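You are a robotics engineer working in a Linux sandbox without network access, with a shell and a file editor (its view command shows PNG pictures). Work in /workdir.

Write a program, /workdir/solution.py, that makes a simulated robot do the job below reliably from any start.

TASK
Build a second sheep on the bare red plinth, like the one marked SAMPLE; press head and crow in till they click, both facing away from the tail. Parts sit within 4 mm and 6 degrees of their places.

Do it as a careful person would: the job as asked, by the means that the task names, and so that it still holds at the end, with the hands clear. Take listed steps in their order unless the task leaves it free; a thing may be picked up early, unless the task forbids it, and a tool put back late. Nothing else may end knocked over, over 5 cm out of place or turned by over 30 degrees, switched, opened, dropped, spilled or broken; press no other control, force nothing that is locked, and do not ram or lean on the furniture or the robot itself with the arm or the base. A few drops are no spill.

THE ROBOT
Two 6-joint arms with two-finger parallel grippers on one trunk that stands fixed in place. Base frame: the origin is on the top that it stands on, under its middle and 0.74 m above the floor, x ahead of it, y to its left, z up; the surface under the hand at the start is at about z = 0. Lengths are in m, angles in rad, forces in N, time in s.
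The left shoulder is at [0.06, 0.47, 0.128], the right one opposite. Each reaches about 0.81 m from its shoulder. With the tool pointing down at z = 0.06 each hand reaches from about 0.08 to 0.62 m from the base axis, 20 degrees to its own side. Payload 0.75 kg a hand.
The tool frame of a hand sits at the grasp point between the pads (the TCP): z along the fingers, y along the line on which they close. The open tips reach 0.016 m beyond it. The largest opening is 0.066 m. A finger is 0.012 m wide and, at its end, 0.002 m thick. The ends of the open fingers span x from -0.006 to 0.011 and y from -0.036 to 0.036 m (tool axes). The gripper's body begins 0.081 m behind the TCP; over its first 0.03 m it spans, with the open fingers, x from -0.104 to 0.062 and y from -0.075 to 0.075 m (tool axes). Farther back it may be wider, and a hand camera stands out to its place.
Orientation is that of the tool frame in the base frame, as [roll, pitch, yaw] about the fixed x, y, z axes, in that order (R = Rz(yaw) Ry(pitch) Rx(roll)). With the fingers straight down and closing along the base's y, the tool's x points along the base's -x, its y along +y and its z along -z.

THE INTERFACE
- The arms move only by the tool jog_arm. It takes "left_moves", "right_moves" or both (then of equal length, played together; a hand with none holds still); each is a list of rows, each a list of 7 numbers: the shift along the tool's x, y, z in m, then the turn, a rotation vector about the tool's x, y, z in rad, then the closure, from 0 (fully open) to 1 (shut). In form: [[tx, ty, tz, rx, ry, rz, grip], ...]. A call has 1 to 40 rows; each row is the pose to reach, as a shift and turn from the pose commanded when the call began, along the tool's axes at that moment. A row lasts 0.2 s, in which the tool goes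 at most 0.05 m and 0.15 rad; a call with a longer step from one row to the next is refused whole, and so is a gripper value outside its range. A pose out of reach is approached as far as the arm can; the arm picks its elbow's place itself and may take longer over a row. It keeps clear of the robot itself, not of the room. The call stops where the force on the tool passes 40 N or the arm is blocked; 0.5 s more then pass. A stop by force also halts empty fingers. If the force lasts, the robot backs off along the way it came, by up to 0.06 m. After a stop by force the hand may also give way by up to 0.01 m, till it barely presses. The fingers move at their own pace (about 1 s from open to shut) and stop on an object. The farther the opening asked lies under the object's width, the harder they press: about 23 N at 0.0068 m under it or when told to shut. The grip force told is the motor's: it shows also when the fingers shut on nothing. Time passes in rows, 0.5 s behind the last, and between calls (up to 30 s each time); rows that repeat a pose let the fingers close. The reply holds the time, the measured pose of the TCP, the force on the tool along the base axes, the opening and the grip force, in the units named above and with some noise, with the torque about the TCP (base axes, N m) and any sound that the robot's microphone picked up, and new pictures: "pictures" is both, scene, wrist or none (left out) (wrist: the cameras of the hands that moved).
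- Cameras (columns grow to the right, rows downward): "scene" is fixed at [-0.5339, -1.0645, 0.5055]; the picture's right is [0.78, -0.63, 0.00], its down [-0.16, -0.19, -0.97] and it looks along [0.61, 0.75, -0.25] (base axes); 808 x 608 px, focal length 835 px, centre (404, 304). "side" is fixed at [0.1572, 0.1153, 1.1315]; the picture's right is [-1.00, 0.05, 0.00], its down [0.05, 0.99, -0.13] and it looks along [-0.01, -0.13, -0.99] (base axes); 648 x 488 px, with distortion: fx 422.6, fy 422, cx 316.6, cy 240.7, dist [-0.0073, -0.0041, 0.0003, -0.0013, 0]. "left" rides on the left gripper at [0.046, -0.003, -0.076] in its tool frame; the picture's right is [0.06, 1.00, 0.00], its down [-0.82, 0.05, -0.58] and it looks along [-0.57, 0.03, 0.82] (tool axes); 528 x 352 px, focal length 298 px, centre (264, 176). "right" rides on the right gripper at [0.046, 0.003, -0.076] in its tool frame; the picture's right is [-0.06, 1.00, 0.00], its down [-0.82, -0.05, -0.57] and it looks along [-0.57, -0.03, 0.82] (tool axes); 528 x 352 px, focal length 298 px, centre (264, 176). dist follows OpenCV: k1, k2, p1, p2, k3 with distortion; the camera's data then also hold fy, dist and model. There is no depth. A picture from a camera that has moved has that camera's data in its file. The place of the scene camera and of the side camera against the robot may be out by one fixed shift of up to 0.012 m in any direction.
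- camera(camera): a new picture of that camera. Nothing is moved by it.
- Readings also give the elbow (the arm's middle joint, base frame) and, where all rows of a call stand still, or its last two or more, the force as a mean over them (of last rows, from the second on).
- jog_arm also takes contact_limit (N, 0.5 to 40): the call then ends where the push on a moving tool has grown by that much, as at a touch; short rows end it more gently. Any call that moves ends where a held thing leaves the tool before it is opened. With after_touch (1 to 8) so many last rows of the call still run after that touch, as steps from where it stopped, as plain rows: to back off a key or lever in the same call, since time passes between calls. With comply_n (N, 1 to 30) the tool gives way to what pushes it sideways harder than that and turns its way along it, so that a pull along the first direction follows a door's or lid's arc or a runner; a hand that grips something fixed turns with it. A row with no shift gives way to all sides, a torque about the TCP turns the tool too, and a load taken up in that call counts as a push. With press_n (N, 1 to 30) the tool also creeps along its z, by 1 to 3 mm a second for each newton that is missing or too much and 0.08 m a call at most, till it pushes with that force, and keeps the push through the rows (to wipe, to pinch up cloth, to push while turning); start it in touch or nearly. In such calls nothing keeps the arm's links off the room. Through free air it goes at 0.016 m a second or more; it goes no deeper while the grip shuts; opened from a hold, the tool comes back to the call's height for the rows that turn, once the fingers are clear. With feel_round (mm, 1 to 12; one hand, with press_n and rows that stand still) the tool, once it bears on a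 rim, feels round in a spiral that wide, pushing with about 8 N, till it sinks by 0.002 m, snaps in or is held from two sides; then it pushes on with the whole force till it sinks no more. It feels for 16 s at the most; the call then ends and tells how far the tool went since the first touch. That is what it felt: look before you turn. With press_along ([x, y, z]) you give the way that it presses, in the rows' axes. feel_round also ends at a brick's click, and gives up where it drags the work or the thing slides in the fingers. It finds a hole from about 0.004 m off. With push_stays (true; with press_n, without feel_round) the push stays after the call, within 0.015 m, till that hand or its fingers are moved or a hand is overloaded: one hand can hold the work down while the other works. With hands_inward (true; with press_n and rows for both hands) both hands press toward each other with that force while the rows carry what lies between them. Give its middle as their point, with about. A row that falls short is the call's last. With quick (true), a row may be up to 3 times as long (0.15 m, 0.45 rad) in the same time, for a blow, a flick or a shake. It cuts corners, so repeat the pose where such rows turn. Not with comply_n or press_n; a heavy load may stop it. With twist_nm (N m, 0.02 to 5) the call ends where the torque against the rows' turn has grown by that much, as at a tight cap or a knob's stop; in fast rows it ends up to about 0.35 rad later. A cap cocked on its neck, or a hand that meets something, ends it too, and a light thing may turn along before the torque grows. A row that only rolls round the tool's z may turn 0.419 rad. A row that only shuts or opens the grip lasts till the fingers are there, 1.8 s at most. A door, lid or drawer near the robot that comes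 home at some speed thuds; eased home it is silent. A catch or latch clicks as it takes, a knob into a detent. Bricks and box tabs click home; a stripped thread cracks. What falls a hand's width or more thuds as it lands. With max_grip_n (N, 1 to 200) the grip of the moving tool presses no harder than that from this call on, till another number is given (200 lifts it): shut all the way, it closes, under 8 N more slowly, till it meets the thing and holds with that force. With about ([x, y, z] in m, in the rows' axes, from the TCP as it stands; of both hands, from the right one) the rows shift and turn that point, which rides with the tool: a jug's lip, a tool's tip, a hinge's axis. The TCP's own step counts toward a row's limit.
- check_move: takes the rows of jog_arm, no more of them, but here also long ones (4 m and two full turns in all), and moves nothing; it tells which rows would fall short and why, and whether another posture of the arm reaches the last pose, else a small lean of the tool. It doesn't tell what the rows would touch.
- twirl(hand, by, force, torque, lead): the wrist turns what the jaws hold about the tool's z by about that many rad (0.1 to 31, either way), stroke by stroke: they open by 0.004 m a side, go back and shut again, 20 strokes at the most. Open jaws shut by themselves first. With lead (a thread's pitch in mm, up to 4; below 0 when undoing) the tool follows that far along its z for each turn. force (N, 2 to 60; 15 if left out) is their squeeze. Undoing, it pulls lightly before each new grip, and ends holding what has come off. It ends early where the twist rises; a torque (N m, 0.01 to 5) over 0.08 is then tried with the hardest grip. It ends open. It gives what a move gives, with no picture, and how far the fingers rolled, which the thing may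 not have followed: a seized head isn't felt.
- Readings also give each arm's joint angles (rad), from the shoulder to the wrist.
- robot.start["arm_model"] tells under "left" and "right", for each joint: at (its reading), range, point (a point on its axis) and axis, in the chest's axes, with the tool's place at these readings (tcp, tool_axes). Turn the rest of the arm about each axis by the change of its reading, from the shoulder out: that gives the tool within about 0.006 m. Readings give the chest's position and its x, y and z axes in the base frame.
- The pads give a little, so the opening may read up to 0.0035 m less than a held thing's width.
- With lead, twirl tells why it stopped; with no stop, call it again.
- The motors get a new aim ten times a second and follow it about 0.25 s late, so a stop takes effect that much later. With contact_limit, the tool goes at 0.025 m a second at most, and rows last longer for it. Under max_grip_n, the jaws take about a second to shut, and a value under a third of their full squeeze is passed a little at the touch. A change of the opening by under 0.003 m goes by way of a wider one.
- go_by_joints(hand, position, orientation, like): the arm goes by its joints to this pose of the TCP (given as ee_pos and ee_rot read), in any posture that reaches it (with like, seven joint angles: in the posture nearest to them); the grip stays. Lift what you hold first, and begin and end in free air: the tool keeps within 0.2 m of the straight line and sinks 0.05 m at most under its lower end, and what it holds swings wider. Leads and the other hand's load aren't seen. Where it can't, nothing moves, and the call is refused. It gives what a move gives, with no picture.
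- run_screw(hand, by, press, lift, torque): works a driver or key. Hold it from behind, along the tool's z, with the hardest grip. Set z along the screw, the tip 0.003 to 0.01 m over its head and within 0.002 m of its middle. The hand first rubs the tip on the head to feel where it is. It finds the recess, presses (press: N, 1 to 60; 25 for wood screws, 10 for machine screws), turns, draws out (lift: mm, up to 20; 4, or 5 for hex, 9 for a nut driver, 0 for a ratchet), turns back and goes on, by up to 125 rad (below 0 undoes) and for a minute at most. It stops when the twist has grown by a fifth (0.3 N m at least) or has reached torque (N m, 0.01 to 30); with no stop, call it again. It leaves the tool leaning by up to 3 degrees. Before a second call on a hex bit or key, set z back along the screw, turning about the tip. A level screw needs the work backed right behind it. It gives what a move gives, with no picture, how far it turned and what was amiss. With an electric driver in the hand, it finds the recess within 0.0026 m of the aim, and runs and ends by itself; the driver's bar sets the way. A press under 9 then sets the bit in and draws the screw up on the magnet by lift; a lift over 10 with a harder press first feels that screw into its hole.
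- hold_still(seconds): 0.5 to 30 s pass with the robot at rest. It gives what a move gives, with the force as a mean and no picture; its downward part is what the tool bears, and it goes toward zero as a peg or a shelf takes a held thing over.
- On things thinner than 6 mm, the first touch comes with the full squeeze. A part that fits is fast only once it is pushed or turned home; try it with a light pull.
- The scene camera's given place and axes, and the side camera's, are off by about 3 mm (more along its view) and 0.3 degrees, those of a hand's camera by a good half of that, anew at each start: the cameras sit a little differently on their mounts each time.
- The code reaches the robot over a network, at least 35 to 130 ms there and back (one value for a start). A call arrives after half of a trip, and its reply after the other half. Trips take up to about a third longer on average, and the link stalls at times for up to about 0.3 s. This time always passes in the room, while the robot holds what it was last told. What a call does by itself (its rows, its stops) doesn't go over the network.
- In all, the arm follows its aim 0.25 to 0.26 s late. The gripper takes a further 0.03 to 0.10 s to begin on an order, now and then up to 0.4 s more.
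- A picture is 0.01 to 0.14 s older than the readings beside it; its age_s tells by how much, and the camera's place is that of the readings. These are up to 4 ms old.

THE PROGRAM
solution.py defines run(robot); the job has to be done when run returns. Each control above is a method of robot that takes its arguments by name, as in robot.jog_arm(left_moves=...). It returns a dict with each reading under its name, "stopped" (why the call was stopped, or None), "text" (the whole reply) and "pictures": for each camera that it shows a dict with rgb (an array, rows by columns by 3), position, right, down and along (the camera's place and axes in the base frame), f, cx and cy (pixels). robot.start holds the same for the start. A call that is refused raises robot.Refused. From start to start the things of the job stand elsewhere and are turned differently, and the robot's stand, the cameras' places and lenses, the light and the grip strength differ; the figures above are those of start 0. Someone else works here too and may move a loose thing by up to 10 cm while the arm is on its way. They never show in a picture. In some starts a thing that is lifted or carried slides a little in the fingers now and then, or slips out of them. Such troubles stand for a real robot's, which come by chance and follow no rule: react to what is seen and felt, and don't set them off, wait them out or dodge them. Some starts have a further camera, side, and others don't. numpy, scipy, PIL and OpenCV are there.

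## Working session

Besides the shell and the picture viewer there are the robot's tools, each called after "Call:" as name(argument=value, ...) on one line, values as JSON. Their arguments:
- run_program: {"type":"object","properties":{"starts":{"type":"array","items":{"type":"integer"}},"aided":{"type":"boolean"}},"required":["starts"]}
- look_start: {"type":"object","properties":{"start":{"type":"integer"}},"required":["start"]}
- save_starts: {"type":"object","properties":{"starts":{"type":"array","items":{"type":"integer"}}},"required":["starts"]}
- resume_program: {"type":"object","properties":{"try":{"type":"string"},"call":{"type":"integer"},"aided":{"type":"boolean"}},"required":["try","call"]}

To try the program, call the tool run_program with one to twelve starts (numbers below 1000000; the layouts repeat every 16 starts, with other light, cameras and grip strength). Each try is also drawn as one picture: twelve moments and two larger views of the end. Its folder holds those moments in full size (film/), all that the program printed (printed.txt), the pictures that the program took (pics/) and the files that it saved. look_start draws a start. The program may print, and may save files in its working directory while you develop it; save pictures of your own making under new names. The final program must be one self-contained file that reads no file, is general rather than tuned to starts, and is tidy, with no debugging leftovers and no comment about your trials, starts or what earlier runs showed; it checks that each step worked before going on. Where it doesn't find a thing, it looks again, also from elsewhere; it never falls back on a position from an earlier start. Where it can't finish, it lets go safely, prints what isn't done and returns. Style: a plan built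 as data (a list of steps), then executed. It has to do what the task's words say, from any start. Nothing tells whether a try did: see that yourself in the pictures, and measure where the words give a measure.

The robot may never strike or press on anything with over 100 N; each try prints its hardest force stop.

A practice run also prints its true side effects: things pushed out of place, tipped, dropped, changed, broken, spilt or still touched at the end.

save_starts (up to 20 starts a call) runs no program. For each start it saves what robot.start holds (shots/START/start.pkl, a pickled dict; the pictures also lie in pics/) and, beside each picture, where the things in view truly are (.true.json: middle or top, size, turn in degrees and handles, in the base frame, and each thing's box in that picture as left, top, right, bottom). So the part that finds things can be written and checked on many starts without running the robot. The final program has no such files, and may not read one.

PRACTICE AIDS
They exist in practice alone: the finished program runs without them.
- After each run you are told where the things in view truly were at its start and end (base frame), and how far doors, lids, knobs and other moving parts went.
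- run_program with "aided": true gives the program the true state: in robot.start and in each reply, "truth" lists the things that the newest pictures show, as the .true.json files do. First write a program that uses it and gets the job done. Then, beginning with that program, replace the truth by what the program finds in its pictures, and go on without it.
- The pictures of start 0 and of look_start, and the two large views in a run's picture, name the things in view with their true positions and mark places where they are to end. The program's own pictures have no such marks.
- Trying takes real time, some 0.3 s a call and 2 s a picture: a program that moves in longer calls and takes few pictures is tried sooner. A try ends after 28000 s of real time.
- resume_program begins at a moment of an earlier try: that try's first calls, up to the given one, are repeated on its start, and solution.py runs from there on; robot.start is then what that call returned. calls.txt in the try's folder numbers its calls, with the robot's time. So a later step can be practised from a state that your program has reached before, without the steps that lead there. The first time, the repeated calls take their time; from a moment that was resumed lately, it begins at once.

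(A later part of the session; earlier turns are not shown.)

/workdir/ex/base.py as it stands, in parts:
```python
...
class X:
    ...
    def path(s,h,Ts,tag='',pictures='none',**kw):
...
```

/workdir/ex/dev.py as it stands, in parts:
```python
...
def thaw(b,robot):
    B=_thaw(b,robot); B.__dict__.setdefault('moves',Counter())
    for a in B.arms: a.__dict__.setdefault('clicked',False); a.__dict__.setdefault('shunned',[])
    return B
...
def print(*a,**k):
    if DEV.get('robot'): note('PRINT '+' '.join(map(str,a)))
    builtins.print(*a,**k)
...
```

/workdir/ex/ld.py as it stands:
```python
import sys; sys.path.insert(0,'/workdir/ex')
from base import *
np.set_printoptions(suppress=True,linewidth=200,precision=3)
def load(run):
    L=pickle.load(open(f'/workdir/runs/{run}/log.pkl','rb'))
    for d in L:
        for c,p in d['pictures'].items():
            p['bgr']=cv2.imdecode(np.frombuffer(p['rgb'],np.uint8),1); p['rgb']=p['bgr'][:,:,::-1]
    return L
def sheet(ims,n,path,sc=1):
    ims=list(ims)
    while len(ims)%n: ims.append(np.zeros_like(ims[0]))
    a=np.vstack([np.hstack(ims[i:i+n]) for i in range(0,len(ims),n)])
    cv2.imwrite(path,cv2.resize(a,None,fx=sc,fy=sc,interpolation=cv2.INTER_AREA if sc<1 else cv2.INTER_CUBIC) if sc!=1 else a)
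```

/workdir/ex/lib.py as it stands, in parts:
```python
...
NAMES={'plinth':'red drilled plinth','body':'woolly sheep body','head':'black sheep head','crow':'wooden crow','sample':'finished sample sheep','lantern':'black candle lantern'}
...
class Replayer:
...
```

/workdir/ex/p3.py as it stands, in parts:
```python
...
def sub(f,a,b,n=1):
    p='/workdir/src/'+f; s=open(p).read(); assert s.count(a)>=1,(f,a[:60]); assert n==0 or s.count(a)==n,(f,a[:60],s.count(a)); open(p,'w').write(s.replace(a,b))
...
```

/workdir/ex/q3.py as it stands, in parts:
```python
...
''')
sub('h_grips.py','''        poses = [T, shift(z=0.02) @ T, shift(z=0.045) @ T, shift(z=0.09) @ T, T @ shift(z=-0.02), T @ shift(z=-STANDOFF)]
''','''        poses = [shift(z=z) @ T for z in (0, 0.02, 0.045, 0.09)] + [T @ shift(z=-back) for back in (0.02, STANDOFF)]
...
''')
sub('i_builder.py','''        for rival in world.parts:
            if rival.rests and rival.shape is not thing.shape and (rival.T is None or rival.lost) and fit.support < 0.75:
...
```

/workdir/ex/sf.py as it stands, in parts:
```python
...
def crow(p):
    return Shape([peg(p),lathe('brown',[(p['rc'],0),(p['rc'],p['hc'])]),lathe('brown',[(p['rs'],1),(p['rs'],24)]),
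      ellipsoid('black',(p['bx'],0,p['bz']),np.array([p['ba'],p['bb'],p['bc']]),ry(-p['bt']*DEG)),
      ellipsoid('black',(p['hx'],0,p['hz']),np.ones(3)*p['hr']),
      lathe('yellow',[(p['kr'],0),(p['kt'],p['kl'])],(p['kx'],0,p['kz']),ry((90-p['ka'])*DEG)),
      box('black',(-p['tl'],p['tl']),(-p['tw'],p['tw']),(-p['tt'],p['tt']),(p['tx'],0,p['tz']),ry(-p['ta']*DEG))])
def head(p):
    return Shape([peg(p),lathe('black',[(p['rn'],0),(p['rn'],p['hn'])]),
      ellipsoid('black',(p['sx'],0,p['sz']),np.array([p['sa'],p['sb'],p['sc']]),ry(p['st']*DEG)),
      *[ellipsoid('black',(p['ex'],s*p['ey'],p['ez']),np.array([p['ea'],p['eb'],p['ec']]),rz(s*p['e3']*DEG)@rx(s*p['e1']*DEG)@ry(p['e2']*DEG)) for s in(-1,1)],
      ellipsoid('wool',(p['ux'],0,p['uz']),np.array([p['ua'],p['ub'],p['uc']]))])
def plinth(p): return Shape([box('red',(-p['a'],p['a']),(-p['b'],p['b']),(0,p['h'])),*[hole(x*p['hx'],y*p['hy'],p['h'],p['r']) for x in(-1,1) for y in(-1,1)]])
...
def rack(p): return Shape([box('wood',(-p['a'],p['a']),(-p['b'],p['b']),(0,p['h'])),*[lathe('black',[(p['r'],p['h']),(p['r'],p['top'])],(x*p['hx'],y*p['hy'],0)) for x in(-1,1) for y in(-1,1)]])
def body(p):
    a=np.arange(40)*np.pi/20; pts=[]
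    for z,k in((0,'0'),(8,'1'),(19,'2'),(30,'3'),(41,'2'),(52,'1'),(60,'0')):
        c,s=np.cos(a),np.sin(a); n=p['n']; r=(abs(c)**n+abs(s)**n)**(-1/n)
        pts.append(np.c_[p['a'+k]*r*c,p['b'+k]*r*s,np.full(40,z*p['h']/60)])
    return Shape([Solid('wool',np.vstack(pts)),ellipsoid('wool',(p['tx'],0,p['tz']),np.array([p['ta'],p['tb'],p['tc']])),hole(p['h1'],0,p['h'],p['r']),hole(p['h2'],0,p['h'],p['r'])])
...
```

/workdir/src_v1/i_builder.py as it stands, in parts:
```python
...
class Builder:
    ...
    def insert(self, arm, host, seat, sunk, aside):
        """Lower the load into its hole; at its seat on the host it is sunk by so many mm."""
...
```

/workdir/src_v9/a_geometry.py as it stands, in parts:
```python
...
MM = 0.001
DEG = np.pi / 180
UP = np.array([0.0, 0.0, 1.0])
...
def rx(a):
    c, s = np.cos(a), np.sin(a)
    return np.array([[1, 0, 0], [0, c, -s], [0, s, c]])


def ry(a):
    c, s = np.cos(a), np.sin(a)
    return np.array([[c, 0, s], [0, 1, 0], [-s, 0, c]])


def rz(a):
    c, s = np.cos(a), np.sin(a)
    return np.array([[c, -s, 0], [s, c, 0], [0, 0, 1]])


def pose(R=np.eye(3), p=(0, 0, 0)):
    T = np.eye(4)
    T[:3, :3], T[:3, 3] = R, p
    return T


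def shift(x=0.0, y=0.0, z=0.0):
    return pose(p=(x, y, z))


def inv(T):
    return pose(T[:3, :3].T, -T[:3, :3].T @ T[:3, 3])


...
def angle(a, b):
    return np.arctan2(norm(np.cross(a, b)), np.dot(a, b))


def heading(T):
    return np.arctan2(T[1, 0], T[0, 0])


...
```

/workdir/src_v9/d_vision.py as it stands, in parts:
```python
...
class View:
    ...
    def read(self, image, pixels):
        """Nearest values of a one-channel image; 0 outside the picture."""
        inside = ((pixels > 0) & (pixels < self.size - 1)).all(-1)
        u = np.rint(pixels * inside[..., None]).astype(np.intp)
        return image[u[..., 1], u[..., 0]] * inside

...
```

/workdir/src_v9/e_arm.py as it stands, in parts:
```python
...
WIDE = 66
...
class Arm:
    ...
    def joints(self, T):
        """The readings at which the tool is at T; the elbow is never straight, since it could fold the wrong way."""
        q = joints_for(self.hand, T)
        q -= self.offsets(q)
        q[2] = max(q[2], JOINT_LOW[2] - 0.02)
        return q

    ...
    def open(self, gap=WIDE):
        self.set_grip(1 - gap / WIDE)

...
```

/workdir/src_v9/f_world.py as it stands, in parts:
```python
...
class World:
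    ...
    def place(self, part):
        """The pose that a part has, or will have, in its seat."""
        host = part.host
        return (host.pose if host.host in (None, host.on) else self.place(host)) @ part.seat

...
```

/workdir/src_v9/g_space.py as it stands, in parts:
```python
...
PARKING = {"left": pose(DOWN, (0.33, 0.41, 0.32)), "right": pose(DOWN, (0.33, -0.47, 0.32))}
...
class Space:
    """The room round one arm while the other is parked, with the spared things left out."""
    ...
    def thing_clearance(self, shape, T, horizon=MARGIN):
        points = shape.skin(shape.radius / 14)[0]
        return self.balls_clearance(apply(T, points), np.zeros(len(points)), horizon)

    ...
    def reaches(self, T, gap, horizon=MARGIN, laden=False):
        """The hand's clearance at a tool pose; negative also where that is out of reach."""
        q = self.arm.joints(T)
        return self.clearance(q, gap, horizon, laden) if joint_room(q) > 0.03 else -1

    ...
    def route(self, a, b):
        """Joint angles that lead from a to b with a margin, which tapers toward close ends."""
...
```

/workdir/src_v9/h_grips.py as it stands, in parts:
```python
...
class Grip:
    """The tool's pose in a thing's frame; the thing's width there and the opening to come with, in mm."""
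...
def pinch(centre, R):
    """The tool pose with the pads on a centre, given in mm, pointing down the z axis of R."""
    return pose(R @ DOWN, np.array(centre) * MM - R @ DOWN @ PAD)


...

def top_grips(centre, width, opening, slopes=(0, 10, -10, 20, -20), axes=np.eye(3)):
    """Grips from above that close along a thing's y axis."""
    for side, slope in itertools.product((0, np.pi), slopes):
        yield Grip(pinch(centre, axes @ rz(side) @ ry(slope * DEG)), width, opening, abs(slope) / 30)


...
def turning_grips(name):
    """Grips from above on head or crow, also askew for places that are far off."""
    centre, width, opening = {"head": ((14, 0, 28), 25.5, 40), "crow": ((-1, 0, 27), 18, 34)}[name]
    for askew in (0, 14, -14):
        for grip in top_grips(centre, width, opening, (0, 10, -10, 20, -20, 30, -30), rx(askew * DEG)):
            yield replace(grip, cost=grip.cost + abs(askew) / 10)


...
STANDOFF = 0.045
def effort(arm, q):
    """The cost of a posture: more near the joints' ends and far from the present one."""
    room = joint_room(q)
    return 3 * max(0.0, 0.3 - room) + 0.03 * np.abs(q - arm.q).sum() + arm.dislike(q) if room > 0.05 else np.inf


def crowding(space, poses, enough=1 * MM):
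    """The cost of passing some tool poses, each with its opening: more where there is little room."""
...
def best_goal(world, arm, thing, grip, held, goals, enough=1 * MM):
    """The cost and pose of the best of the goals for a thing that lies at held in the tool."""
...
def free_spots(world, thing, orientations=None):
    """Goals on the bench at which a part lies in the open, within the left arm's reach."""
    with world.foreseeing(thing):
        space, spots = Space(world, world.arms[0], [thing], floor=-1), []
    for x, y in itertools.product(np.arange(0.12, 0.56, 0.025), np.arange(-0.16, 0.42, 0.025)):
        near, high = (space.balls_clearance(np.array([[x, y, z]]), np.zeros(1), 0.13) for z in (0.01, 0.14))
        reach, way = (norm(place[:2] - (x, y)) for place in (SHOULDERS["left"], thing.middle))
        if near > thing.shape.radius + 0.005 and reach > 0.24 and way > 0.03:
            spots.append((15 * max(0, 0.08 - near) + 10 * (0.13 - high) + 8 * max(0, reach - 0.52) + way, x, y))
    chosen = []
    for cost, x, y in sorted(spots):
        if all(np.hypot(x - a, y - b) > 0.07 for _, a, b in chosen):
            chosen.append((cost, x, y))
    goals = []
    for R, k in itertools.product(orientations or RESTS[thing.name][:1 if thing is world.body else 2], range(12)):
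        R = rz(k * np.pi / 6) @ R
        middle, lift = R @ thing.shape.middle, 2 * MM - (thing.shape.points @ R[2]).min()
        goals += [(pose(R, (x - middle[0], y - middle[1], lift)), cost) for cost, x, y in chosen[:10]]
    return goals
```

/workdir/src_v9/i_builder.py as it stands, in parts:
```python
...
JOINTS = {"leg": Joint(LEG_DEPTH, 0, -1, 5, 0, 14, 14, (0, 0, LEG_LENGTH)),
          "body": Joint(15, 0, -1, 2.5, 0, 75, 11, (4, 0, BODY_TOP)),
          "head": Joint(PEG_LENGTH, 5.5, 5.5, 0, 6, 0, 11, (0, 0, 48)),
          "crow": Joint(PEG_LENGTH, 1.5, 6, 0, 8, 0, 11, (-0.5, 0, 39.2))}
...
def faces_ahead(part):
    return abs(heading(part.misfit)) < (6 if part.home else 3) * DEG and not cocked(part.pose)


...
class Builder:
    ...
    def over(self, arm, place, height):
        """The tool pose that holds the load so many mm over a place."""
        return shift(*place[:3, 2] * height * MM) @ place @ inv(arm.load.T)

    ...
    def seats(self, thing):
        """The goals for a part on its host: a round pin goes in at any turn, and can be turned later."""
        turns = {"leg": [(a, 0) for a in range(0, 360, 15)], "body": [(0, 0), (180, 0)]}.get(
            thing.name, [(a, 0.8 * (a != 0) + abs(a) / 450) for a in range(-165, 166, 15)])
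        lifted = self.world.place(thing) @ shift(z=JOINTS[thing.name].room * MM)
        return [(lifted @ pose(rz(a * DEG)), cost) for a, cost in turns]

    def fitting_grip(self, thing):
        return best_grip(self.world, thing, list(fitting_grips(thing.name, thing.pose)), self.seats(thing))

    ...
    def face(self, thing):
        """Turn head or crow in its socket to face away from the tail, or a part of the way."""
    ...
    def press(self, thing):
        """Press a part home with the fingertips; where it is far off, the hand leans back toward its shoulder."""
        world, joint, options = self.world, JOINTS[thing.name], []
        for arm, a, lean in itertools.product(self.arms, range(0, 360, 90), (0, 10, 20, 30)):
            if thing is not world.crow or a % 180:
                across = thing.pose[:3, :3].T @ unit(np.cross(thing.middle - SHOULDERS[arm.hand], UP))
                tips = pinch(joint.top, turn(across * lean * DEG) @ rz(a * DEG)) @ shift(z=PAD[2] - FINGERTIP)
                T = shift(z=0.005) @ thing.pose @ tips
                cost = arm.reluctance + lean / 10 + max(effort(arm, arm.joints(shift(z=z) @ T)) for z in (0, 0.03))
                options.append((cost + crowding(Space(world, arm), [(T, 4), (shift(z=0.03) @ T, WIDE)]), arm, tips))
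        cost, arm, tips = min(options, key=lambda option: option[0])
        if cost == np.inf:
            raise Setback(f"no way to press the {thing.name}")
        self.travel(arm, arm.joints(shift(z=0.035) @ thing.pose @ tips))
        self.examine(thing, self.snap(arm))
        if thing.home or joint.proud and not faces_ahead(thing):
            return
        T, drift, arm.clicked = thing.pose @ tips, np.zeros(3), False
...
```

```bash
cd /workdir/ex; export OMP_NUM_THREADS=1; python - <<'E'
from lib import *
seen={}
for r in sorted(glob.glob('/workdir/runs/02[145]_start*')):
    n=int(r.split('start')[1])%16
    if n in seen: continue
    L=load(r.split('/')[-1]); T={}
    for d in L[:40]:
        for t in d.get('truth') or []: T.setdefault(t['name'],t)
    lan=np.array(T['black candle lantern']['centre'][:2]); rack=lan+(-0.03,0.59)
    seen[n]=f"{n:2d} rack {rack.round(3)} "+' '.join(f"{k} {np.round((np.array(T[v]['centre'][:2])-rack)*1000).astype(int)} y{T[v]['yaw']:.0f}" for k,v in NAMES.items() if v in T and k!='lantern')
for n in sorted(seen): print(seen[n])
E
```

```text
 0 rack [0.225 0.34 ] plinth [  97 -167] y179 body [175  29] y-97 head [-122 -437] y-7 crow [ -76 -271] y65 sample [ 304 -211] y-82
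 1 rack [0.225 0.24 ] plinth [ -44 -186] y76 body [ 33 157] y32 head [  19 -308] y135 crow [  82 -433] y-57 sample [ 323 -168] y-100
 2 rack [0.275 0.24 ] plinth [  95 -157] y-177 body [227  -6] y-42 head [ -65 -182] y-26 crow [ 174 -304] y-97 sample [ 269 -236] y-91
 3 rack [0.275 0.24 ] plinth [ 123 -176] y-44 body [123  30] y107 head [ -65 -143] y33 crow [ 137 -445] y135 sample [ 322 -153] y-101
 4 rack [0.275 0.24 ] plinth [   6 -168] y-79 body [145 -23] y-105 head [ 103 -208] y-115 crow [ 106 -499] y38 sample [ 303 -154] y-116
 5 rack [0.275 0.24 ] plinth [   3 -148] y-3 body [216  56] y-79 head [-105 -399] y1 crow [-113 -221] y-14 sample [ 254 -215] y-73
 6 rack [0.275 0.24 ] plinth [ 128 -188] y53 body [37 94] y-163 head [-108 -276] y-3 crow [ 147 -392] y-3 sample [ 302 -157] y-92
 7 rack [0.275 0.29 ] plinth [ 111 -227] y101 body [ -42 -146] y90 head [ -78 -363] y120 crow [ 191 -360] y167 sample [ 271 -195] y-87
 8 rack [0.225 0.34 ] plinth [  49 -154] y97 body [141  67] y75 head [-122 -291] y-46 crow [  56 -417] y108 sample [ 299 -174] y-94
 9 rack [0.275 0.29 ] plinth [ -48 -224] y176 body [160 -87] y-60 head [-71 -41] y144 crow [ -63 -367] y63 sample [ 303 -196] y-94
10 rack [0.275 0.29 ] plinth [-121 -206] y0 body [ 167 -177] y-87 head [ 152 -380] y96 crow [  11 -218] y85 sample [ 279 -202] y-87
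11 rack [0.275 0.24 ] plinth [ -86 -148] y90 body [185   3] y-169 head [  22 -231] y165 crow [ 117 -113] y33 sample [ 317 -182] y-79
12 rack [0.275 0.24 ] plinth [138  46] y180 body [  64 -217] y-71 head [  37 -383] y-108 crow [-103 -106] y94 sample [ 305 -278] y-87
13 rack [0.275 0.24 ] plinth [  82 -133] y-172 body [276 -49] y148 head [ -89 -447] y-64 crow [ 124 -381] y0 sample [ 284 -235] y-92
14 rack [0.275 0.34 ] plinth [-142  -84] y82 body [ 148 -132] y54 head [ -89 -303] y45 crow [  28 -449] y-18 sample [ 301 -104] y-95
15 rack [0.275 0.24 ] plinth [ 100 -135] y25 body [192  39] y-173 head [-120  -51] y-167 crow [ -88 -406] y70 sample [ 312 -260] y-114
```

```bash
cd /workdir/ex; export OMP_NUM_THREADS=1; cat > feas2.py <<'E'
# feas2.py SEED N: planning-only feasibility of the whole build at random plinth/body places, with routes
from lib import *
exec(open('/workdir/ex/dev.py').read())
runs=['025_start80','025_start65','025_start87','025_start93','025_start94']; rng=np.random.default_rng(int(sys.argv[1]))
data={r:(load(r)[:1],pickle.load(open(f'/workdir/runs/{r}/checks.pkl','rb'))) for r in runs}
class Got(Exception): pass
def stop(*a,**k): raise Got(dict(sys._getframe(1).f_locals))
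for n in range(int(sys.argv[2])):
    r=runs[rng.integers(5)]; L,C=data[r]; R=DEV['robot']=Replayer(L)
    B=thaw(C[2][2],R); W=B.world; B.grasp=B.travel=stop; W.head.T=W.crow.T=None; rack=W.rack.T[:2,3]
    def drop(t,lo,hi,spared):
        while True:
            p=rack+rng.uniform(lo,hi); T=pose(rz(rng.uniform(-np.pi,np.pi)),(*p,0))
            if Space(W,B.left,spared,floor=-1).thing_clearance(t.shape,T,.03)>0.02: t.T=T; return
    drop(W.plinth,(-.17,-.28),(.2,.12),[W.plinth,W.body]); drop(W.body,(-.15,-.26),(.3,.17),[W.body])
    out=f"{r[4:]} P{(W.plinth.T[:2,3]/MM).round().astype(int)}{np.degrees(heading(W.plinth.T)):.0f} B{(W.body.T[:2,3]/MM).round().astype(int)}{np.degrees(heading(W.body.T)):.0f}"
    def plan(t):
        c,arm,g=B.fitting_grip(t)
        if not arm: return None,f" | {t.name} NOGRIP"
        s=f" | {t.name} {arm.hand[0]} {c:.1f}"; goal=best_goal(W,arm,t,g,inv(g.T),B.seats(t))[1]; j=JOINTS[t.name]
        try:
            q0=arm.joints(PARKING[arm.hand]); q1=arm.joints(t.pose@g.T@shift(z=-STANDOFF)); arm.gap=66; Space(W,arm).route(q0,q1)
            q=arm.joints(shift(z=.04)@t.pose@g.T); t.on,t.T,t.home,arm.load,arm.gap=arm,inv(g.T),False,t,g.width
            for h in ([22] if t is W.body else [75,22]):
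                spots=[B.over(arm,goal@shift(z=-j.room*MM),j.sunk+h)@shift(y=side*j.aside*MM) for side in (1,-1)]; S=Space(W,arm)
                q2=arm.joints(max(spots,key=lambda T:S.reaches(T,arm.gap,8*MM,laden=True))); S.route(q,q2); q=q2
        except Setback as e: s+=f' ROUTE({e})'
        arm.load,arm.gap=None,66
        return heading(inv(W.place(t))@goal),s
    for t in W.legs+[W.body]:
        yaw,s=plan(t)
        if 'NO' in s or 'ROUTE' in s or t is W.body or float(s.split()[3])>2: out+=s
        t.T,t.on,t.home=t.seat,t.host,True
        if t is W.body and yaw is not None and abs(yaw)>2: t.T=t.seat=t.seat@pose(rz(np.pi))
    for t in (W.head,W.crow):
        t.on=None; t.T=shift(.3,.4,.5); S=free_spots(W,t); S.sort(key=lambda s:s[1]); S=[s for s in S if s[1]<S[0][1]+1e-9]
        t.T=shift(z=-2*MM)@S[rng.integers(len(S))][0]
        yaw,s=plan(t); out+=s; yaw=1.5 if yaw is None else yaw; out+=f" yaw {np.degrees(yaw):.0f}"
        t.on=t.host
        for k in range(6):
            t.T=t.seat@pose(rz(yaw),UP*JOINTS[t.name].proud*MM)
            if faces_ahead(t): break
            try: B.face(t)
            except Got as e: d=e.args[0]; yaw=d['goal']; out+=f" >{np.degrees(yaw):.0f}{d['arm'].hand[0]}"
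            except Setback as e: out+=' NOTURN'; yaw=0
        try: B.press(t)
        except Got as e: d=e.args[0]; out+=f" p{d['arm'].hand[0]}{np.degrees(angle(-d['tips'][:3,2],UP)):.0f}"
        except Setback: out+=' NOPRESS'
        t.T,t.home=t.seat,True
    builtins.print(out,flush=True)
E
(timeout 560 python feas2.py 1 200 > /tmp/f1.txt 2>&1 &) ; timeout 560 python feas2.py 2 200 > /tmp/f2.txt 2>&1; cat /tmp/f1.txt /tmp/f2.txt | wc -l; cat /tmp/f1.txt /tmp/f2.txt | grep -E 'NO|ROUTE|Error|Trace'
```

```text
140
start93 P[142 204]-86 B[461 264]38 | body l 1.0 | head l 2.2 yaw 45 >0l pl0 | crow l 1.0 yaw -0 NOPRESS
start65 P[352  39]-174 B[496 366]-1 | body l 0.7 | head l 2.3 ROUTE(no free way for the left arm) yaw -135 >-0l pl10 | crow l 2.0 yaw -75 >-0l pl0
start93 P[123 244]-78 B[341  62]108 | body l 1.4 | head l 2.0 yaw -45 NOTURN NOPRESS | crow l 2.3 yaw -0 NOPRESS
start65 P[180  31]86 B[420 135]56 | body l 0.7 | head l 2.3 ROUTE(no free way for the left arm) yaw -0 pl0 | crow l 1.7 yaw -0 pl0
start65 P[191  79]-147 B[366 157]-16 | body l 0.7 | head l 2.2 ROUTE(no free way for the left arm) yaw 75 >0l pl0 | crow l 1.9 yaw -60 >-0l pl0
start93 P[153  52]20 B[158 295]53 | body NOGRIP | head l 1.2 yaw -0 pl0 | crow l 1.9 yaw 30 >0l pl0
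start87 P[106 247]-79 B[388 262]99 | leg l 2.1 | leg l 2.1 | body l 1.1 | head l 1.4 yaw 0 pl0 | crow l 1.6 yaw 0 NOPRESS
```

```bash
cd /workdir; export OMP_NUM_THREADS=1; cat > /tmp/p.py <<'E'
import sys; sys.path.insert(0,'/workdir/ex')
from p3 import *
sub('i_builder.py','''        """Press a part home with the fingertips; where it is far off, the hand leans back toward its shoulder."""''',
'''        """Press a part home with the fingertips; where it is far off or cramped, the hand leans."""''')
sub('i_builder.py','range(0, 360, 90), (0, 10, 20, 30)):','range(0, 360, 90), range(-30, 31, 10)):')
sub('i_builder.py','''cost = arm.reluctance + lean / 10 + max(effort(arm, arm.joints(shift(z=z) @ T)) for z in (0, 0.03))
                options.append((cost + crowding(Space(world, arm), [(T, 4), (shift(z=0.03) @ T, WIDE)]), arm, tips))''',
'''cost = max(effort(arm, arm.joints(shift(z=z) @ T)) for z in (0, 0.03))
                cost += crowding(Space(world, arm), [(T, 4), (shift(z=0.03) @ T, WIDE)])
                options.append((cost + arm.reluctance + abs(lean) / 10, arm, tips))''')
sub('h_grips.py','def top_grips(centre, width, opening, slopes=(0, 10, -10, 20, -20), axes=np.eye(3)):','def top_grips(centre, width, opening, axes=np.eye(3)):')
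sub('h_grips.py','itertools.product((0, np.pi), slopes):\n        yield Grip(pinch(centre, axes @ rz(side) @ ry(slope * DEG)), width, opening, abs(slope) / 30)',
 'itertools.product((0, np.pi), range(-40, 41, 10)):\n        cost = abs(slope) / 30 + max(0, abs(slope) - 20) / 15\n        yield Grip(pinch(centre, axes @ rz(side) @ ry(slope * DEG)), width, opening, cost)')
sub('h_grips.py','top_grips(centre, width, opening, (0, 10, -10, 20, -20, 30, -30), rx(askew * DEG))','top_grips(centre, width, opening, rx(askew * DEG))')
E
python /tmp/p.py; cd ex; python - <<'E'
s=open('feas2.py').read()
s=s.replace("for n in range(int(sys.argv[2])):\n    r=runs[rng.integers(5)];","CASES=[re.match(r'(\\w+) P\\[ *(-?\\d+) +(-?\\d+)\\](-?\\d+) B\\[ *(-?\\d+) +(-?\\d+)\\](-?\\d+)',l).groups() for l in open(sys.argv[3])] if len(sys.argv)>3 else None\nfor n in range(len(CASES) if CASES else int(sys.argv[2])):\n    r='025_'+CASES[n][0] if CASES else runs[rng.integers(5)];")
s=s.replace("    out=f\"{r[4:]} P","    if CASES: c=np.array(CASES[n][1:],float); W.plinth.T=pose(rz(c[2]*DEG),(*c[:2]*MM,0)); W.body.T=pose(rz(c[5]*DEG),(*c[3:5]*MM,0))\n    out=f\"{r[4:]} P")
s=s.replace("s+=f' ROUTE({e})'","s+=f' ROUTE({e} {q1.round(2)} {q.round(2) if arm.load else 0} {q2.round(2) if arm.load else 0})'")
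open('feas2.py','w').write(s)
E
cat /tmp/f1.txt /tmp/f2.txt | grep -E 'NO|ROUTE' > /tmp/cases.txt; python feas2.py 1 0 /tmp/cases.txt; (python feas2.py 2 0 /tmp/cases.txt)
```

```text
start93 P[142 204]-86 B[461 264]38 | body l 1.0 | head l 1.1 yaw -0 pl0 | crow l 1.0 yaw -0 pl10
start65 P[352  39]-174 B[496 366]-1 | body l 0.7 | head l 1.7 yaw 0 pl10 | crow l 1.0 yaw 0 pl0
start93 P[123 244]-78 B[341  62]108 | body l 1.4 | head l 1.7 yaw 45 NOTURN pl30 | crow l 1.0 yaw 0 pl10
start65 P[180  31]86 B[420 135]56 | body l 0.7 | head l 1.2 yaw 0 pl0 | crow l 1.9 yaw -15 >-0l pl0
start65 P[191  79]-147 B[366 157]-16 | body l 0.7 | head l 2.2 ROUTE(no free way for the left arm [ 0.12 -0.19  2.43 -0.51  0.91 -2.62] 0 0) yaw 75 >0l pl0 | crow l 2.0 yaw 90 >0l pl0
start93 P[153  52]20 B[158 295]53 | body l 2.4 | head l 1.7 yaw -0 pl0 | crow l 2.0 yaw -45 >-0l pl0
start87 P[106 247]-79 B[388 262]99 | leg l 2.1 | leg l 2.1 | body l 1.1 | head l 1.4 yaw -0 pl0 | crow l 1.2 yaw -0 pl20
start93 P[142 204]-86 B[461 264]38 | body l 1.0 | head l 1.8 yaw 30 >0l pl0 | crow l 2.4 yaw -0 pl10
start65 P[352  39]-174 B[496 366]-1 | body l 0.7 | head l 1.9 yaw -30 >-0l pl10 | crow l 1.0 yaw 0 pl0
start93 P[123 244]-78 B[341  62]108 | body l 1.4 | head l 2.2 yaw 60 NOTURN pl30 | crow l 1.7 yaw 0 pl10
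start65 P[180  31]86 B[420 135]56 | body l 0.7 | head l 1.6 yaw 0 pl0 | crow l 1.9 yaw -15 >-0l pl0
start65 P[191  79]-147 B[366 157]-16 | body l 0.7 | head l 1.9 yaw 60 >0l pl0 | crow l 1.9 yaw -60 >-0l pl0
start93 P[153  52]20 B[158 295]53 | body l 2.4 | head l 2.0 yaw 45 >0l pl0 | crow l 2.4 yaw 90 >0l pl0
start87 P[106 247]-79 B[388 262]99 | leg l 2.1 | leg l 2.1 | body l 1.1 | head l 1.6 yaw -0 pl0 | crow l 1.2 yaw -0 pl20
```

```bash
cd /workdir; export OMP_NUM_THREADS=1; cat > /tmp/p.py <<'E'
import sys; sys.path.insert(0,'/workdir/ex')
from p3 import *
sub('h_grips.py','    for askew in (0, 14, -14):','    for askew in (0, 14, -14, 28, -28):')
sub('h_grips.py','also askew for places that are far off.','also askew for places that are far off or cramped.')
E
python /tmp/p.py; cd ex; grep 'P\[123' /tmp/cases.txt > /tmp/c2.txt; for k in 1 2 3 4; do cat /tmp/c2.txt; done > /tmp/c3.txt; time python feas2.py 1 0 /tmp/c3.txt
```

```text
start93 P[123 244]-78 B[341  62]108 | body l 1.4 | head l 2.0 yaw -30 >-22l NOTURN pl30 | crow l 1.0 yaw 0 pl10
start93 P[123 244]-78 B[341  62]108 | body l 1.4 | head l 1.9 yaw -45 >-22l NOTURN pl30 | crow l 1.0 yaw 0 pl10
start93 P[123 244]-78 B[341  62]108 | body l 1.4 | head l 1.7 yaw 45 NOTURN pl30 | crow l 1.0 yaw 0 pl10
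start93 P[123 244]-78 B[341  62]108 | body l 1.4 | head l 1.9 yaw -45 >-22l NOTURN pl30 | crow l 1.1 yaw 0 pl10
real	1m42.537s
user	1m42.287s
sys	0m0.172s
```

```bash
cd /workdir; export OMP_NUM_THREADS=1; cat > /tmp/p.py <<'E'
import sys; sys.path.insert(0,'/workdir/ex')
from p3 import *
sub('h_grips.py','    for askew in (0, 14, -14, 28, -28):','    for askew in (0, 14, -14):')
sub('h_grips.py','cost = abs(slope) / 30 + max(0, abs(slope) - 20) / 15','cost = abs(slope) / 30 + (abs(slope) > 30)')
E
python /tmp/p.py; diff -r src_v9 src; cd ex; (timeout 560 python feas2.py 3 200 > /tmp/f1.txt 2>&1 &) ; timeout 560 python feas2.py 4 200 > /tmp/f2.txt 2>&1; cat /tmp/f1.txt /tmp/f2.txt | wc -l; cat /tmp/f1.txt /tmp/f2.txt | grep -E 'NO|ROUTE|Error|Trace'
```

```text
diff -r src_v9/h_grips.py src/h_grips.py
34c34
< def top_grips(centre, width, opening, slopes=(0, 10, -10, 20, -20), axes=np.eye(3)):
---
> def top_grips(centre, width, opening, axes=np.eye(3)):
36,37c36,38
<     for side, slope in itertools.product((0, np.pi), slopes):
<         yield Grip(pinch(centre, axes @ rz(side) @ ry(slope * DEG)), width, opening, abs(slope) / 30)
---
>     for side, slope in itertools.product((0, np.pi), range(-40, 41, 10)):
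>         cost = abs(slope) / 30 + (abs(slope) > 30)
>         yield Grip(pinch(centre, axes @ rz(side) @ ry(slope * DEG)), width, opening, cost)
56c57
<     """Grips from above on head or crow, also askew for places that are far off."""
---
>     """Grips from above on head or crow, also askew for places that are far off or cramped."""
59c60
<         for grip in top_grips(centre, width, opening, (0, 10, -10, 20, -20, 30, -30), rx(askew * DEG)):
---
>         for grip in top_grips(centre, width, opening, rx(askew * DEG)):
diff -r src_v9/i_builder.py src/i_builder.py
427c427
<         """Press a part home with the fingertips; where it is far off, the hand leans back toward its shoulder."""
---
>         """Press a part home with the fingertips; where it is far off or cramped, the hand leans."""
429c429
<         for arm, a, lean in itertools.product(self.arms, range(0, 360, 90), (0, 10, 20, 30)):
---
>         for arm, a, lean in itertools.product(self.arms, range(0, 360, 90), range(-30, 31, 10)):
434,435c434,436
<                 cost = arm.reluctance + lean / 10 + max(effort(arm, arm.joints(shift(z=z) @ T)) for z in (0, 0.03))
<                 options.append((cost + crowding(Space(world, arm), [(T, 4), (shift(z=0.03) @ T, WIDE)]), arm, tips))
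---
>                 cost = max(effort(arm, arm.joints(shift(z=z) @ T)) for z in (0, 0.03))
>                 cost += crowding(Space(world, arm), [(T, 4), (shift(z=0.03) @ T, WIDE)])
>                 options.append((cost + arm.reluctance + abs(lean) / 10, arm, tips))
106
start94 P[172 117]-70 B[321 224]-0 | body l 0.8 | head l 1.3 yaw 0 pl0 | crow NOGRIP yaw 86 >0l pl0
```

```bash
cd /workdir; export OMP_NUM_THREADS=1; for r in runs/0{17,18,19,20,21,24,25}_*; do grep -h -A12 -E 'PRINT put the body.*(left the tool|slipped)' $r/trace.txt | grep -E 'PRINT|search body s' | cut -c1-110 | sed "s|^|${r#runs/} |"; done; echo; cat runs/0{18,19,20,21,24,25}_*/trace.txt | grep PRINT | sed -E 's/^c[0-9]+ PRINT //; s/row [0-9]+/row N/; s/leg [0-9]/leg N/' | cut -c1-120 | sort | uniq -c | sort -rn
```

```text
018_start39 c226 PRINT put the body in place: the left arm was stopped: stopped in row 5 (left hand): the held thing left 
018_start39 c244 search body s=0.47/51 m=0.36 at [188.  85.  59.] tilt 117
018_start39 c248 search body s=0.62/194 m=0.42 at [195.  89.  26.] tilt 88
021_start71 c232 PRINT put the body in place: the left arm was stopped: stopped in row 6 (left hand): the held thing left 
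021_start71 c238 search body s=0.95/334 m=0.91 at [236. 141.  31.] tilt 0
024_start77 c245 PRINT put the body in place: the left arm was stopped: stopped in row 7 (left hand): the held thing left 
024_start77 c252 search body s=0.92/282 m=0.91 at [533. 179.  30.] tilt 1
024_start86 c204 PRINT put the body in place: the left arm was stopped: stopped in row 1 (left hand): the held thing left 
024_start86 c210 search body s=0.87/302 m=0.91 at [311. 328.  31.] tilt 0

     63 The second sheep is built.
     16 put the head in place: the plinth can't be found
     11 put the crow in place: the plinth is not where it was
     10 turn the head away from the tail: no grip on the head
     10 put the head in place: the plinth is not where it was
     10 put the crow in place: the right arm fell short
     10 press the crow home: the plinth is not where it was
      7 turn the crow away from the tail: the left arm fell short
      7 put the body in place: the body is not where it was
      6 turn the crow away from the tail: the crow is fast
      4 put the head in place: the left arm was stopped: stopped in row N (left hand): the held thing left the tool; the command
      4 put the body in place: the left arm was stopped: stopped in row N (left hand): the held thing left the tool; the command
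      4 put the body in place: the body can't be found
      4 lay the crow ready: the right arm fell short
      3 turn the head away from the tail: the plinth is not where it was
      3 turn the crow away from the tail: the fingers shut to 0 mm on the crow
      3 turn the crow away from the tail: the crow is not where it was
      3 put the body in place: the left arm was stopped: stopped in row N (left hand): the force on the tool passed its limit at
      3 lay the head ready: the head is not where it was
      3 Not done: put the head in place; turn the head away from the tail; press the head home; put the crow in place; turn the 
      2 turn the crow away from the tail: the crow did not enter its hole
      2 put the crow in place: the crow slipped out
      2 put the crow in place: the crow is not where it was
      2 lay the head ready: the head can't be found
      2 Not done: turn the crow away from the tail; press the crow home
      2 Not done: put the crow in place; turn the crow away from the tail; press the crow home
      1 turn the crow away from the tail: the plinth is not where it was
      1 turn the crow away from the tail: the crow clicked before it was turned
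      1 put the head in place: the right arm was stopped: stopped in row N (right hand): the held thing left the tool; the comma
      1 put the head in place: the head slipped out
      1 put the head in place: the head is not where it was
      1 put the head in place: the head did not enter its hole
      1 put the crow in place: the right arm was stopped: stopped in row N (right hand): the held thing left the tool; the comma
      1 put the crow in place: the left arm was stopped: stopped in row N (left hand): the held thing left the tool; the command
      1 put the crow in place: the crow did not enter its hole
      1 put the body in place: the body can't be made out in the fingers
      1 put leg N in place: the leg did not enter its hole
      1 lay the head ready: the head slipped out
      1 lay the head ready: the fingers shut to 30 mm on the head
      1 lay the head ready: no room for the fingers at the head
      1 lay the crow ready: the right arm was stopped: stopped in row N (right hand): the held thing left the tool; the commande
      1 lay the crow ready: the crow slipped out
      1 lay the crow ready: no free way for the left arm
      1 Not done: turn the head away from the tail; press the head home; put the crow in place; turn the crow away from the tail
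      1 Not done: press the crow home
```

```bash
cd /workdir; export OMP_NUM_THREADS=1; cat > /tmp/p.py <<'E'
import sys; sys.path.insert(0,'/workdir/ex')
from p3 import *
sub('h_grips.py','''    """Goals on the bench at which a part lies in the open, within the left arm's reach."""''',
'''    """Goals on the bench at which a part lies in the open, within the left arm's reach.

    The turns get random costs, so that a part which is moved again comes to lie in a new way.
    """''')
sub('h_grips.py','''        R = rz(k * np.pi / 6) @ R
''','''        R, luck = rz(k * np.pi / 6) @ R, world.rng.uniform(0, 0.4)
''')
sub('h_grips.py','lift)), cost) for cost, x, y in chosen[:10]]','lift)), cost + luck) for cost, x, y in chosen[:10]]')
E
python /tmp/p.py; ./mk.sh; cat ex/smoke.py | head -20; cd ex; timeout 500 python smoke.py 025_start91 2>&1 | tail -5; cd ..; python build.py; python ex/lint.py; cp -r src src_v10; sed -n 60,215p solution.py
```

```text
2174 lines
from lib import *
exec(open('/workdir/ex/dev.py').read())
R=DEV['robot']=Replayer(load(sys.argv[1])); B=Builder(R)
try: execute(B,plan_for(B))
except SystemExit: pass
except Exception: traceback.print_exc(limit=-4)
builtins.print('\n'.join(TRACE[:60]))
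c97 search head -
c101 search head -
c103 search rack s=0.58/98 m=0.49 at [272. 241.  14.] tilt 0
c103 search head -
c105 search head -
2076 lines
long lines []
    return pose(p=(x, y, z))


def inv(T):
    return pose(T[:3, :3].T, -T[:3, :3].T @ T[:3, 3])


def apply(T, points):
    return np.asarray(points) @ T[:3, :3].T + T[:3, 3]


def nudge(T, v):
    """T turned by v[:3] and shifted by v[3:], in its own axes."""
    return T @ pose(turn(v[:3]), v[3:])


def between(A, B):
    """The nudge that takes A to B."""
    D = inv(A) @ B
    return np.r_[rotvec(D[:3, :3]), D[:3, 3]]


def norm(v):
    return np.linalg.norm(v, axis=-1)


def unit(v):
    return v / norm(v)[..., None]


def angle(a, b):
    return np.arctan2(norm(np.cross(a, b)), np.dot(a, b))


def heading(T):
    return np.arctan2(T[1, 0], T[0, 0])


def upright(T, z=0.0):
    return pose(rz(heading(T)), (T[0, 3], T[1, 3], z))


def cocked(T):
    return angle(T[:3, 2], UP) > 4.5 * DEG


def sphere_points(n):
    k = np.arange(n) + 0.5
    z, a = 1 - 2 * k / n, k * np.pi * (3 - 5 ** 0.5)
    return np.c_[np.sqrt(1 - z * z) * np.cos(a), np.sqrt(1 - z * z) * np.sin(a), z]


# ------------------------------------------------------------------ shapes
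# Every thing is a list of convex solids of one colour each; sizes are in mm.

class Solid:
    def __init__(self, colour, corners, axes=np.eye(3), centre=(0, 0, 0)):
        self.colour = colour
        self.points = (np.asarray(corners, float) @ axes.T + centre) * MM
        hull = ConvexHull(self.points)
        self.triangles = self.points[hull.simplices]
        self.normals = hull.equations[:, :3]
        self.planes = np.unique(hull.equations.round(7), axis=0)
        self.low, self.high = self.points.min(0), self.points.max(0)
        self.middle = (self.low + self.high) / 2
        self.radius = norm(self.points - self.middle).max()

    def distance(self, points):
        """Signed distance, a little short beyond edges and corners."""
        return (points @ self.planes[:, :3].T + self.planes[:, 3]).max(-1)

    def clearance(self, points, radii, horizon):
        near = np.abs(points - self.middle) - (self.high - self.middle) < (radii + horizon)[:, None]
        near = near.all(1)
        return (self.distance(points[near]) - radii[near]).min(initial=horizon)

    def hides(self, eye, points):
        """Which of the points lie in or behind this solid, seen from eye."""
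        rays = points - eye
        hidden = norm(np.cross(rays, self.middle - eye)) < self.radius * norm(rays)
        if hidden.any():
            a = self.planes[:, :3] @ eye + self.planes[:, 3] + 0.1 * MM
            b = rays[hidden] @ self.planes[:, :3].T
            with np.errstate(divide="ignore", invalid="ignore"):
                t = -a / b
            hidden[hidden] = np.where(b < 0, t, 0).max(1) < np.where(b > 0, t, 1).min(1).clip(max=1)
        return hidden

    def moved(self, T):
        return Solid(self.colour, apply(T, self.points) / MM)


def ellipsoid(colour, centre, radii, axes=np.eye(3)):
    return Solid(colour, sphere_points(260 if max(radii) > 3 else 40) * radii, axes, centre)


def lathe(colour, profile, centre=(0, 0, 0), axes=np.eye(3)):
    a = np.arange(28) * np.pi / 14
    rings = [np.c_[r * np.cos(a), r * np.sin(a), np.full(28, z)] for r, z in profile]
    return Solid(colour, np.vstack(rings), axes, centre)


def box(colour, xs, ys, zs, centre=(0, 0, 0), axes=np.eye(3)):
    return Solid(colour, list(itertools.product(xs, ys, zs)), axes, centre)


def hole(x, y, z, radius):
    return lathe("hole", [(radius, z - 0.05), (radius, z + 0.05)], (x, y, 0))


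def pillow(colour, levels, squareness):
    """A stack of rounded rectangles, each given as half length, half width and height."""
    a = np.arange(40) * np.pi / 20
    ring = np.c_[np.cos(a), np.sin(a)]
    ring /= np.linalg.norm(ring, squareness, axis=1)[:, None]
    return Solid(colour, np.vstack([np.c_[ring * (x, y), np.full(40, z)] for x, y, z in levels]))


class Shape:
    def __init__(self, solids):
        self.solids = solids
        self.points = np.vstack([s.points for s in solids])
        self.low, self.high = self.points.min(0), self.points.max(0)
        self.middle = (self.low + self.high) / 2
        self.radius = norm(self.points - self.middle).max()

    def distance(self, points):
        return np.min([s.distance(points) for s in self.solids], axis=0)

    def clearance(self, points, radii, horizon):
        """The least distance to some balls, or the horizon if that is less."""
        near = np.abs(points - self.middle) - (self.high - self.middle) < (radii + horizon)[:, None]
        near = near.all(1)
        return min(s.clearance(points[near], radii[near], horizon) for s in self.solids) if near.any() else horizon

    @functools.cache
    def skin(self, spacing):
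        """Even samples of the outer surface: points, normals and colours."""
        rng = np.random.default_rng(0)
        found = []
        for solid in self.solids:
            corners = solid.triangles
            area = norm(np.cross(corners[:, 1] - corners[:, 0], corners[:, 2] - corners[:, 0])) / 2
            face = rng.choice(len(area), int(12 * area.sum() / spacing ** 2) + 8, p=area / area.sum())
            points = np.einsum("nk,nkj->nj", rng.dirichlet([1, 1, 1], len(face)), corners[face])
            tree, keep = cKDTree(points), np.ones(len(face), bool)
            for k, point in enumerate(points):
                if keep[k]:
                    keep[tree.query_ball_point(point, 0.75 * spacing)] = False
                    keep[k] = True
            points, normals = points[keep], solid.normals[face[keep]]
            outside = self.distance(points + 0.3 * MM * normals) > 0
            found.append((points[outside], normals[outside], np.full(outside.sum(), solid.colour, "U8")))
        return [np.concatenate(column) for column in zip(*found)]
```

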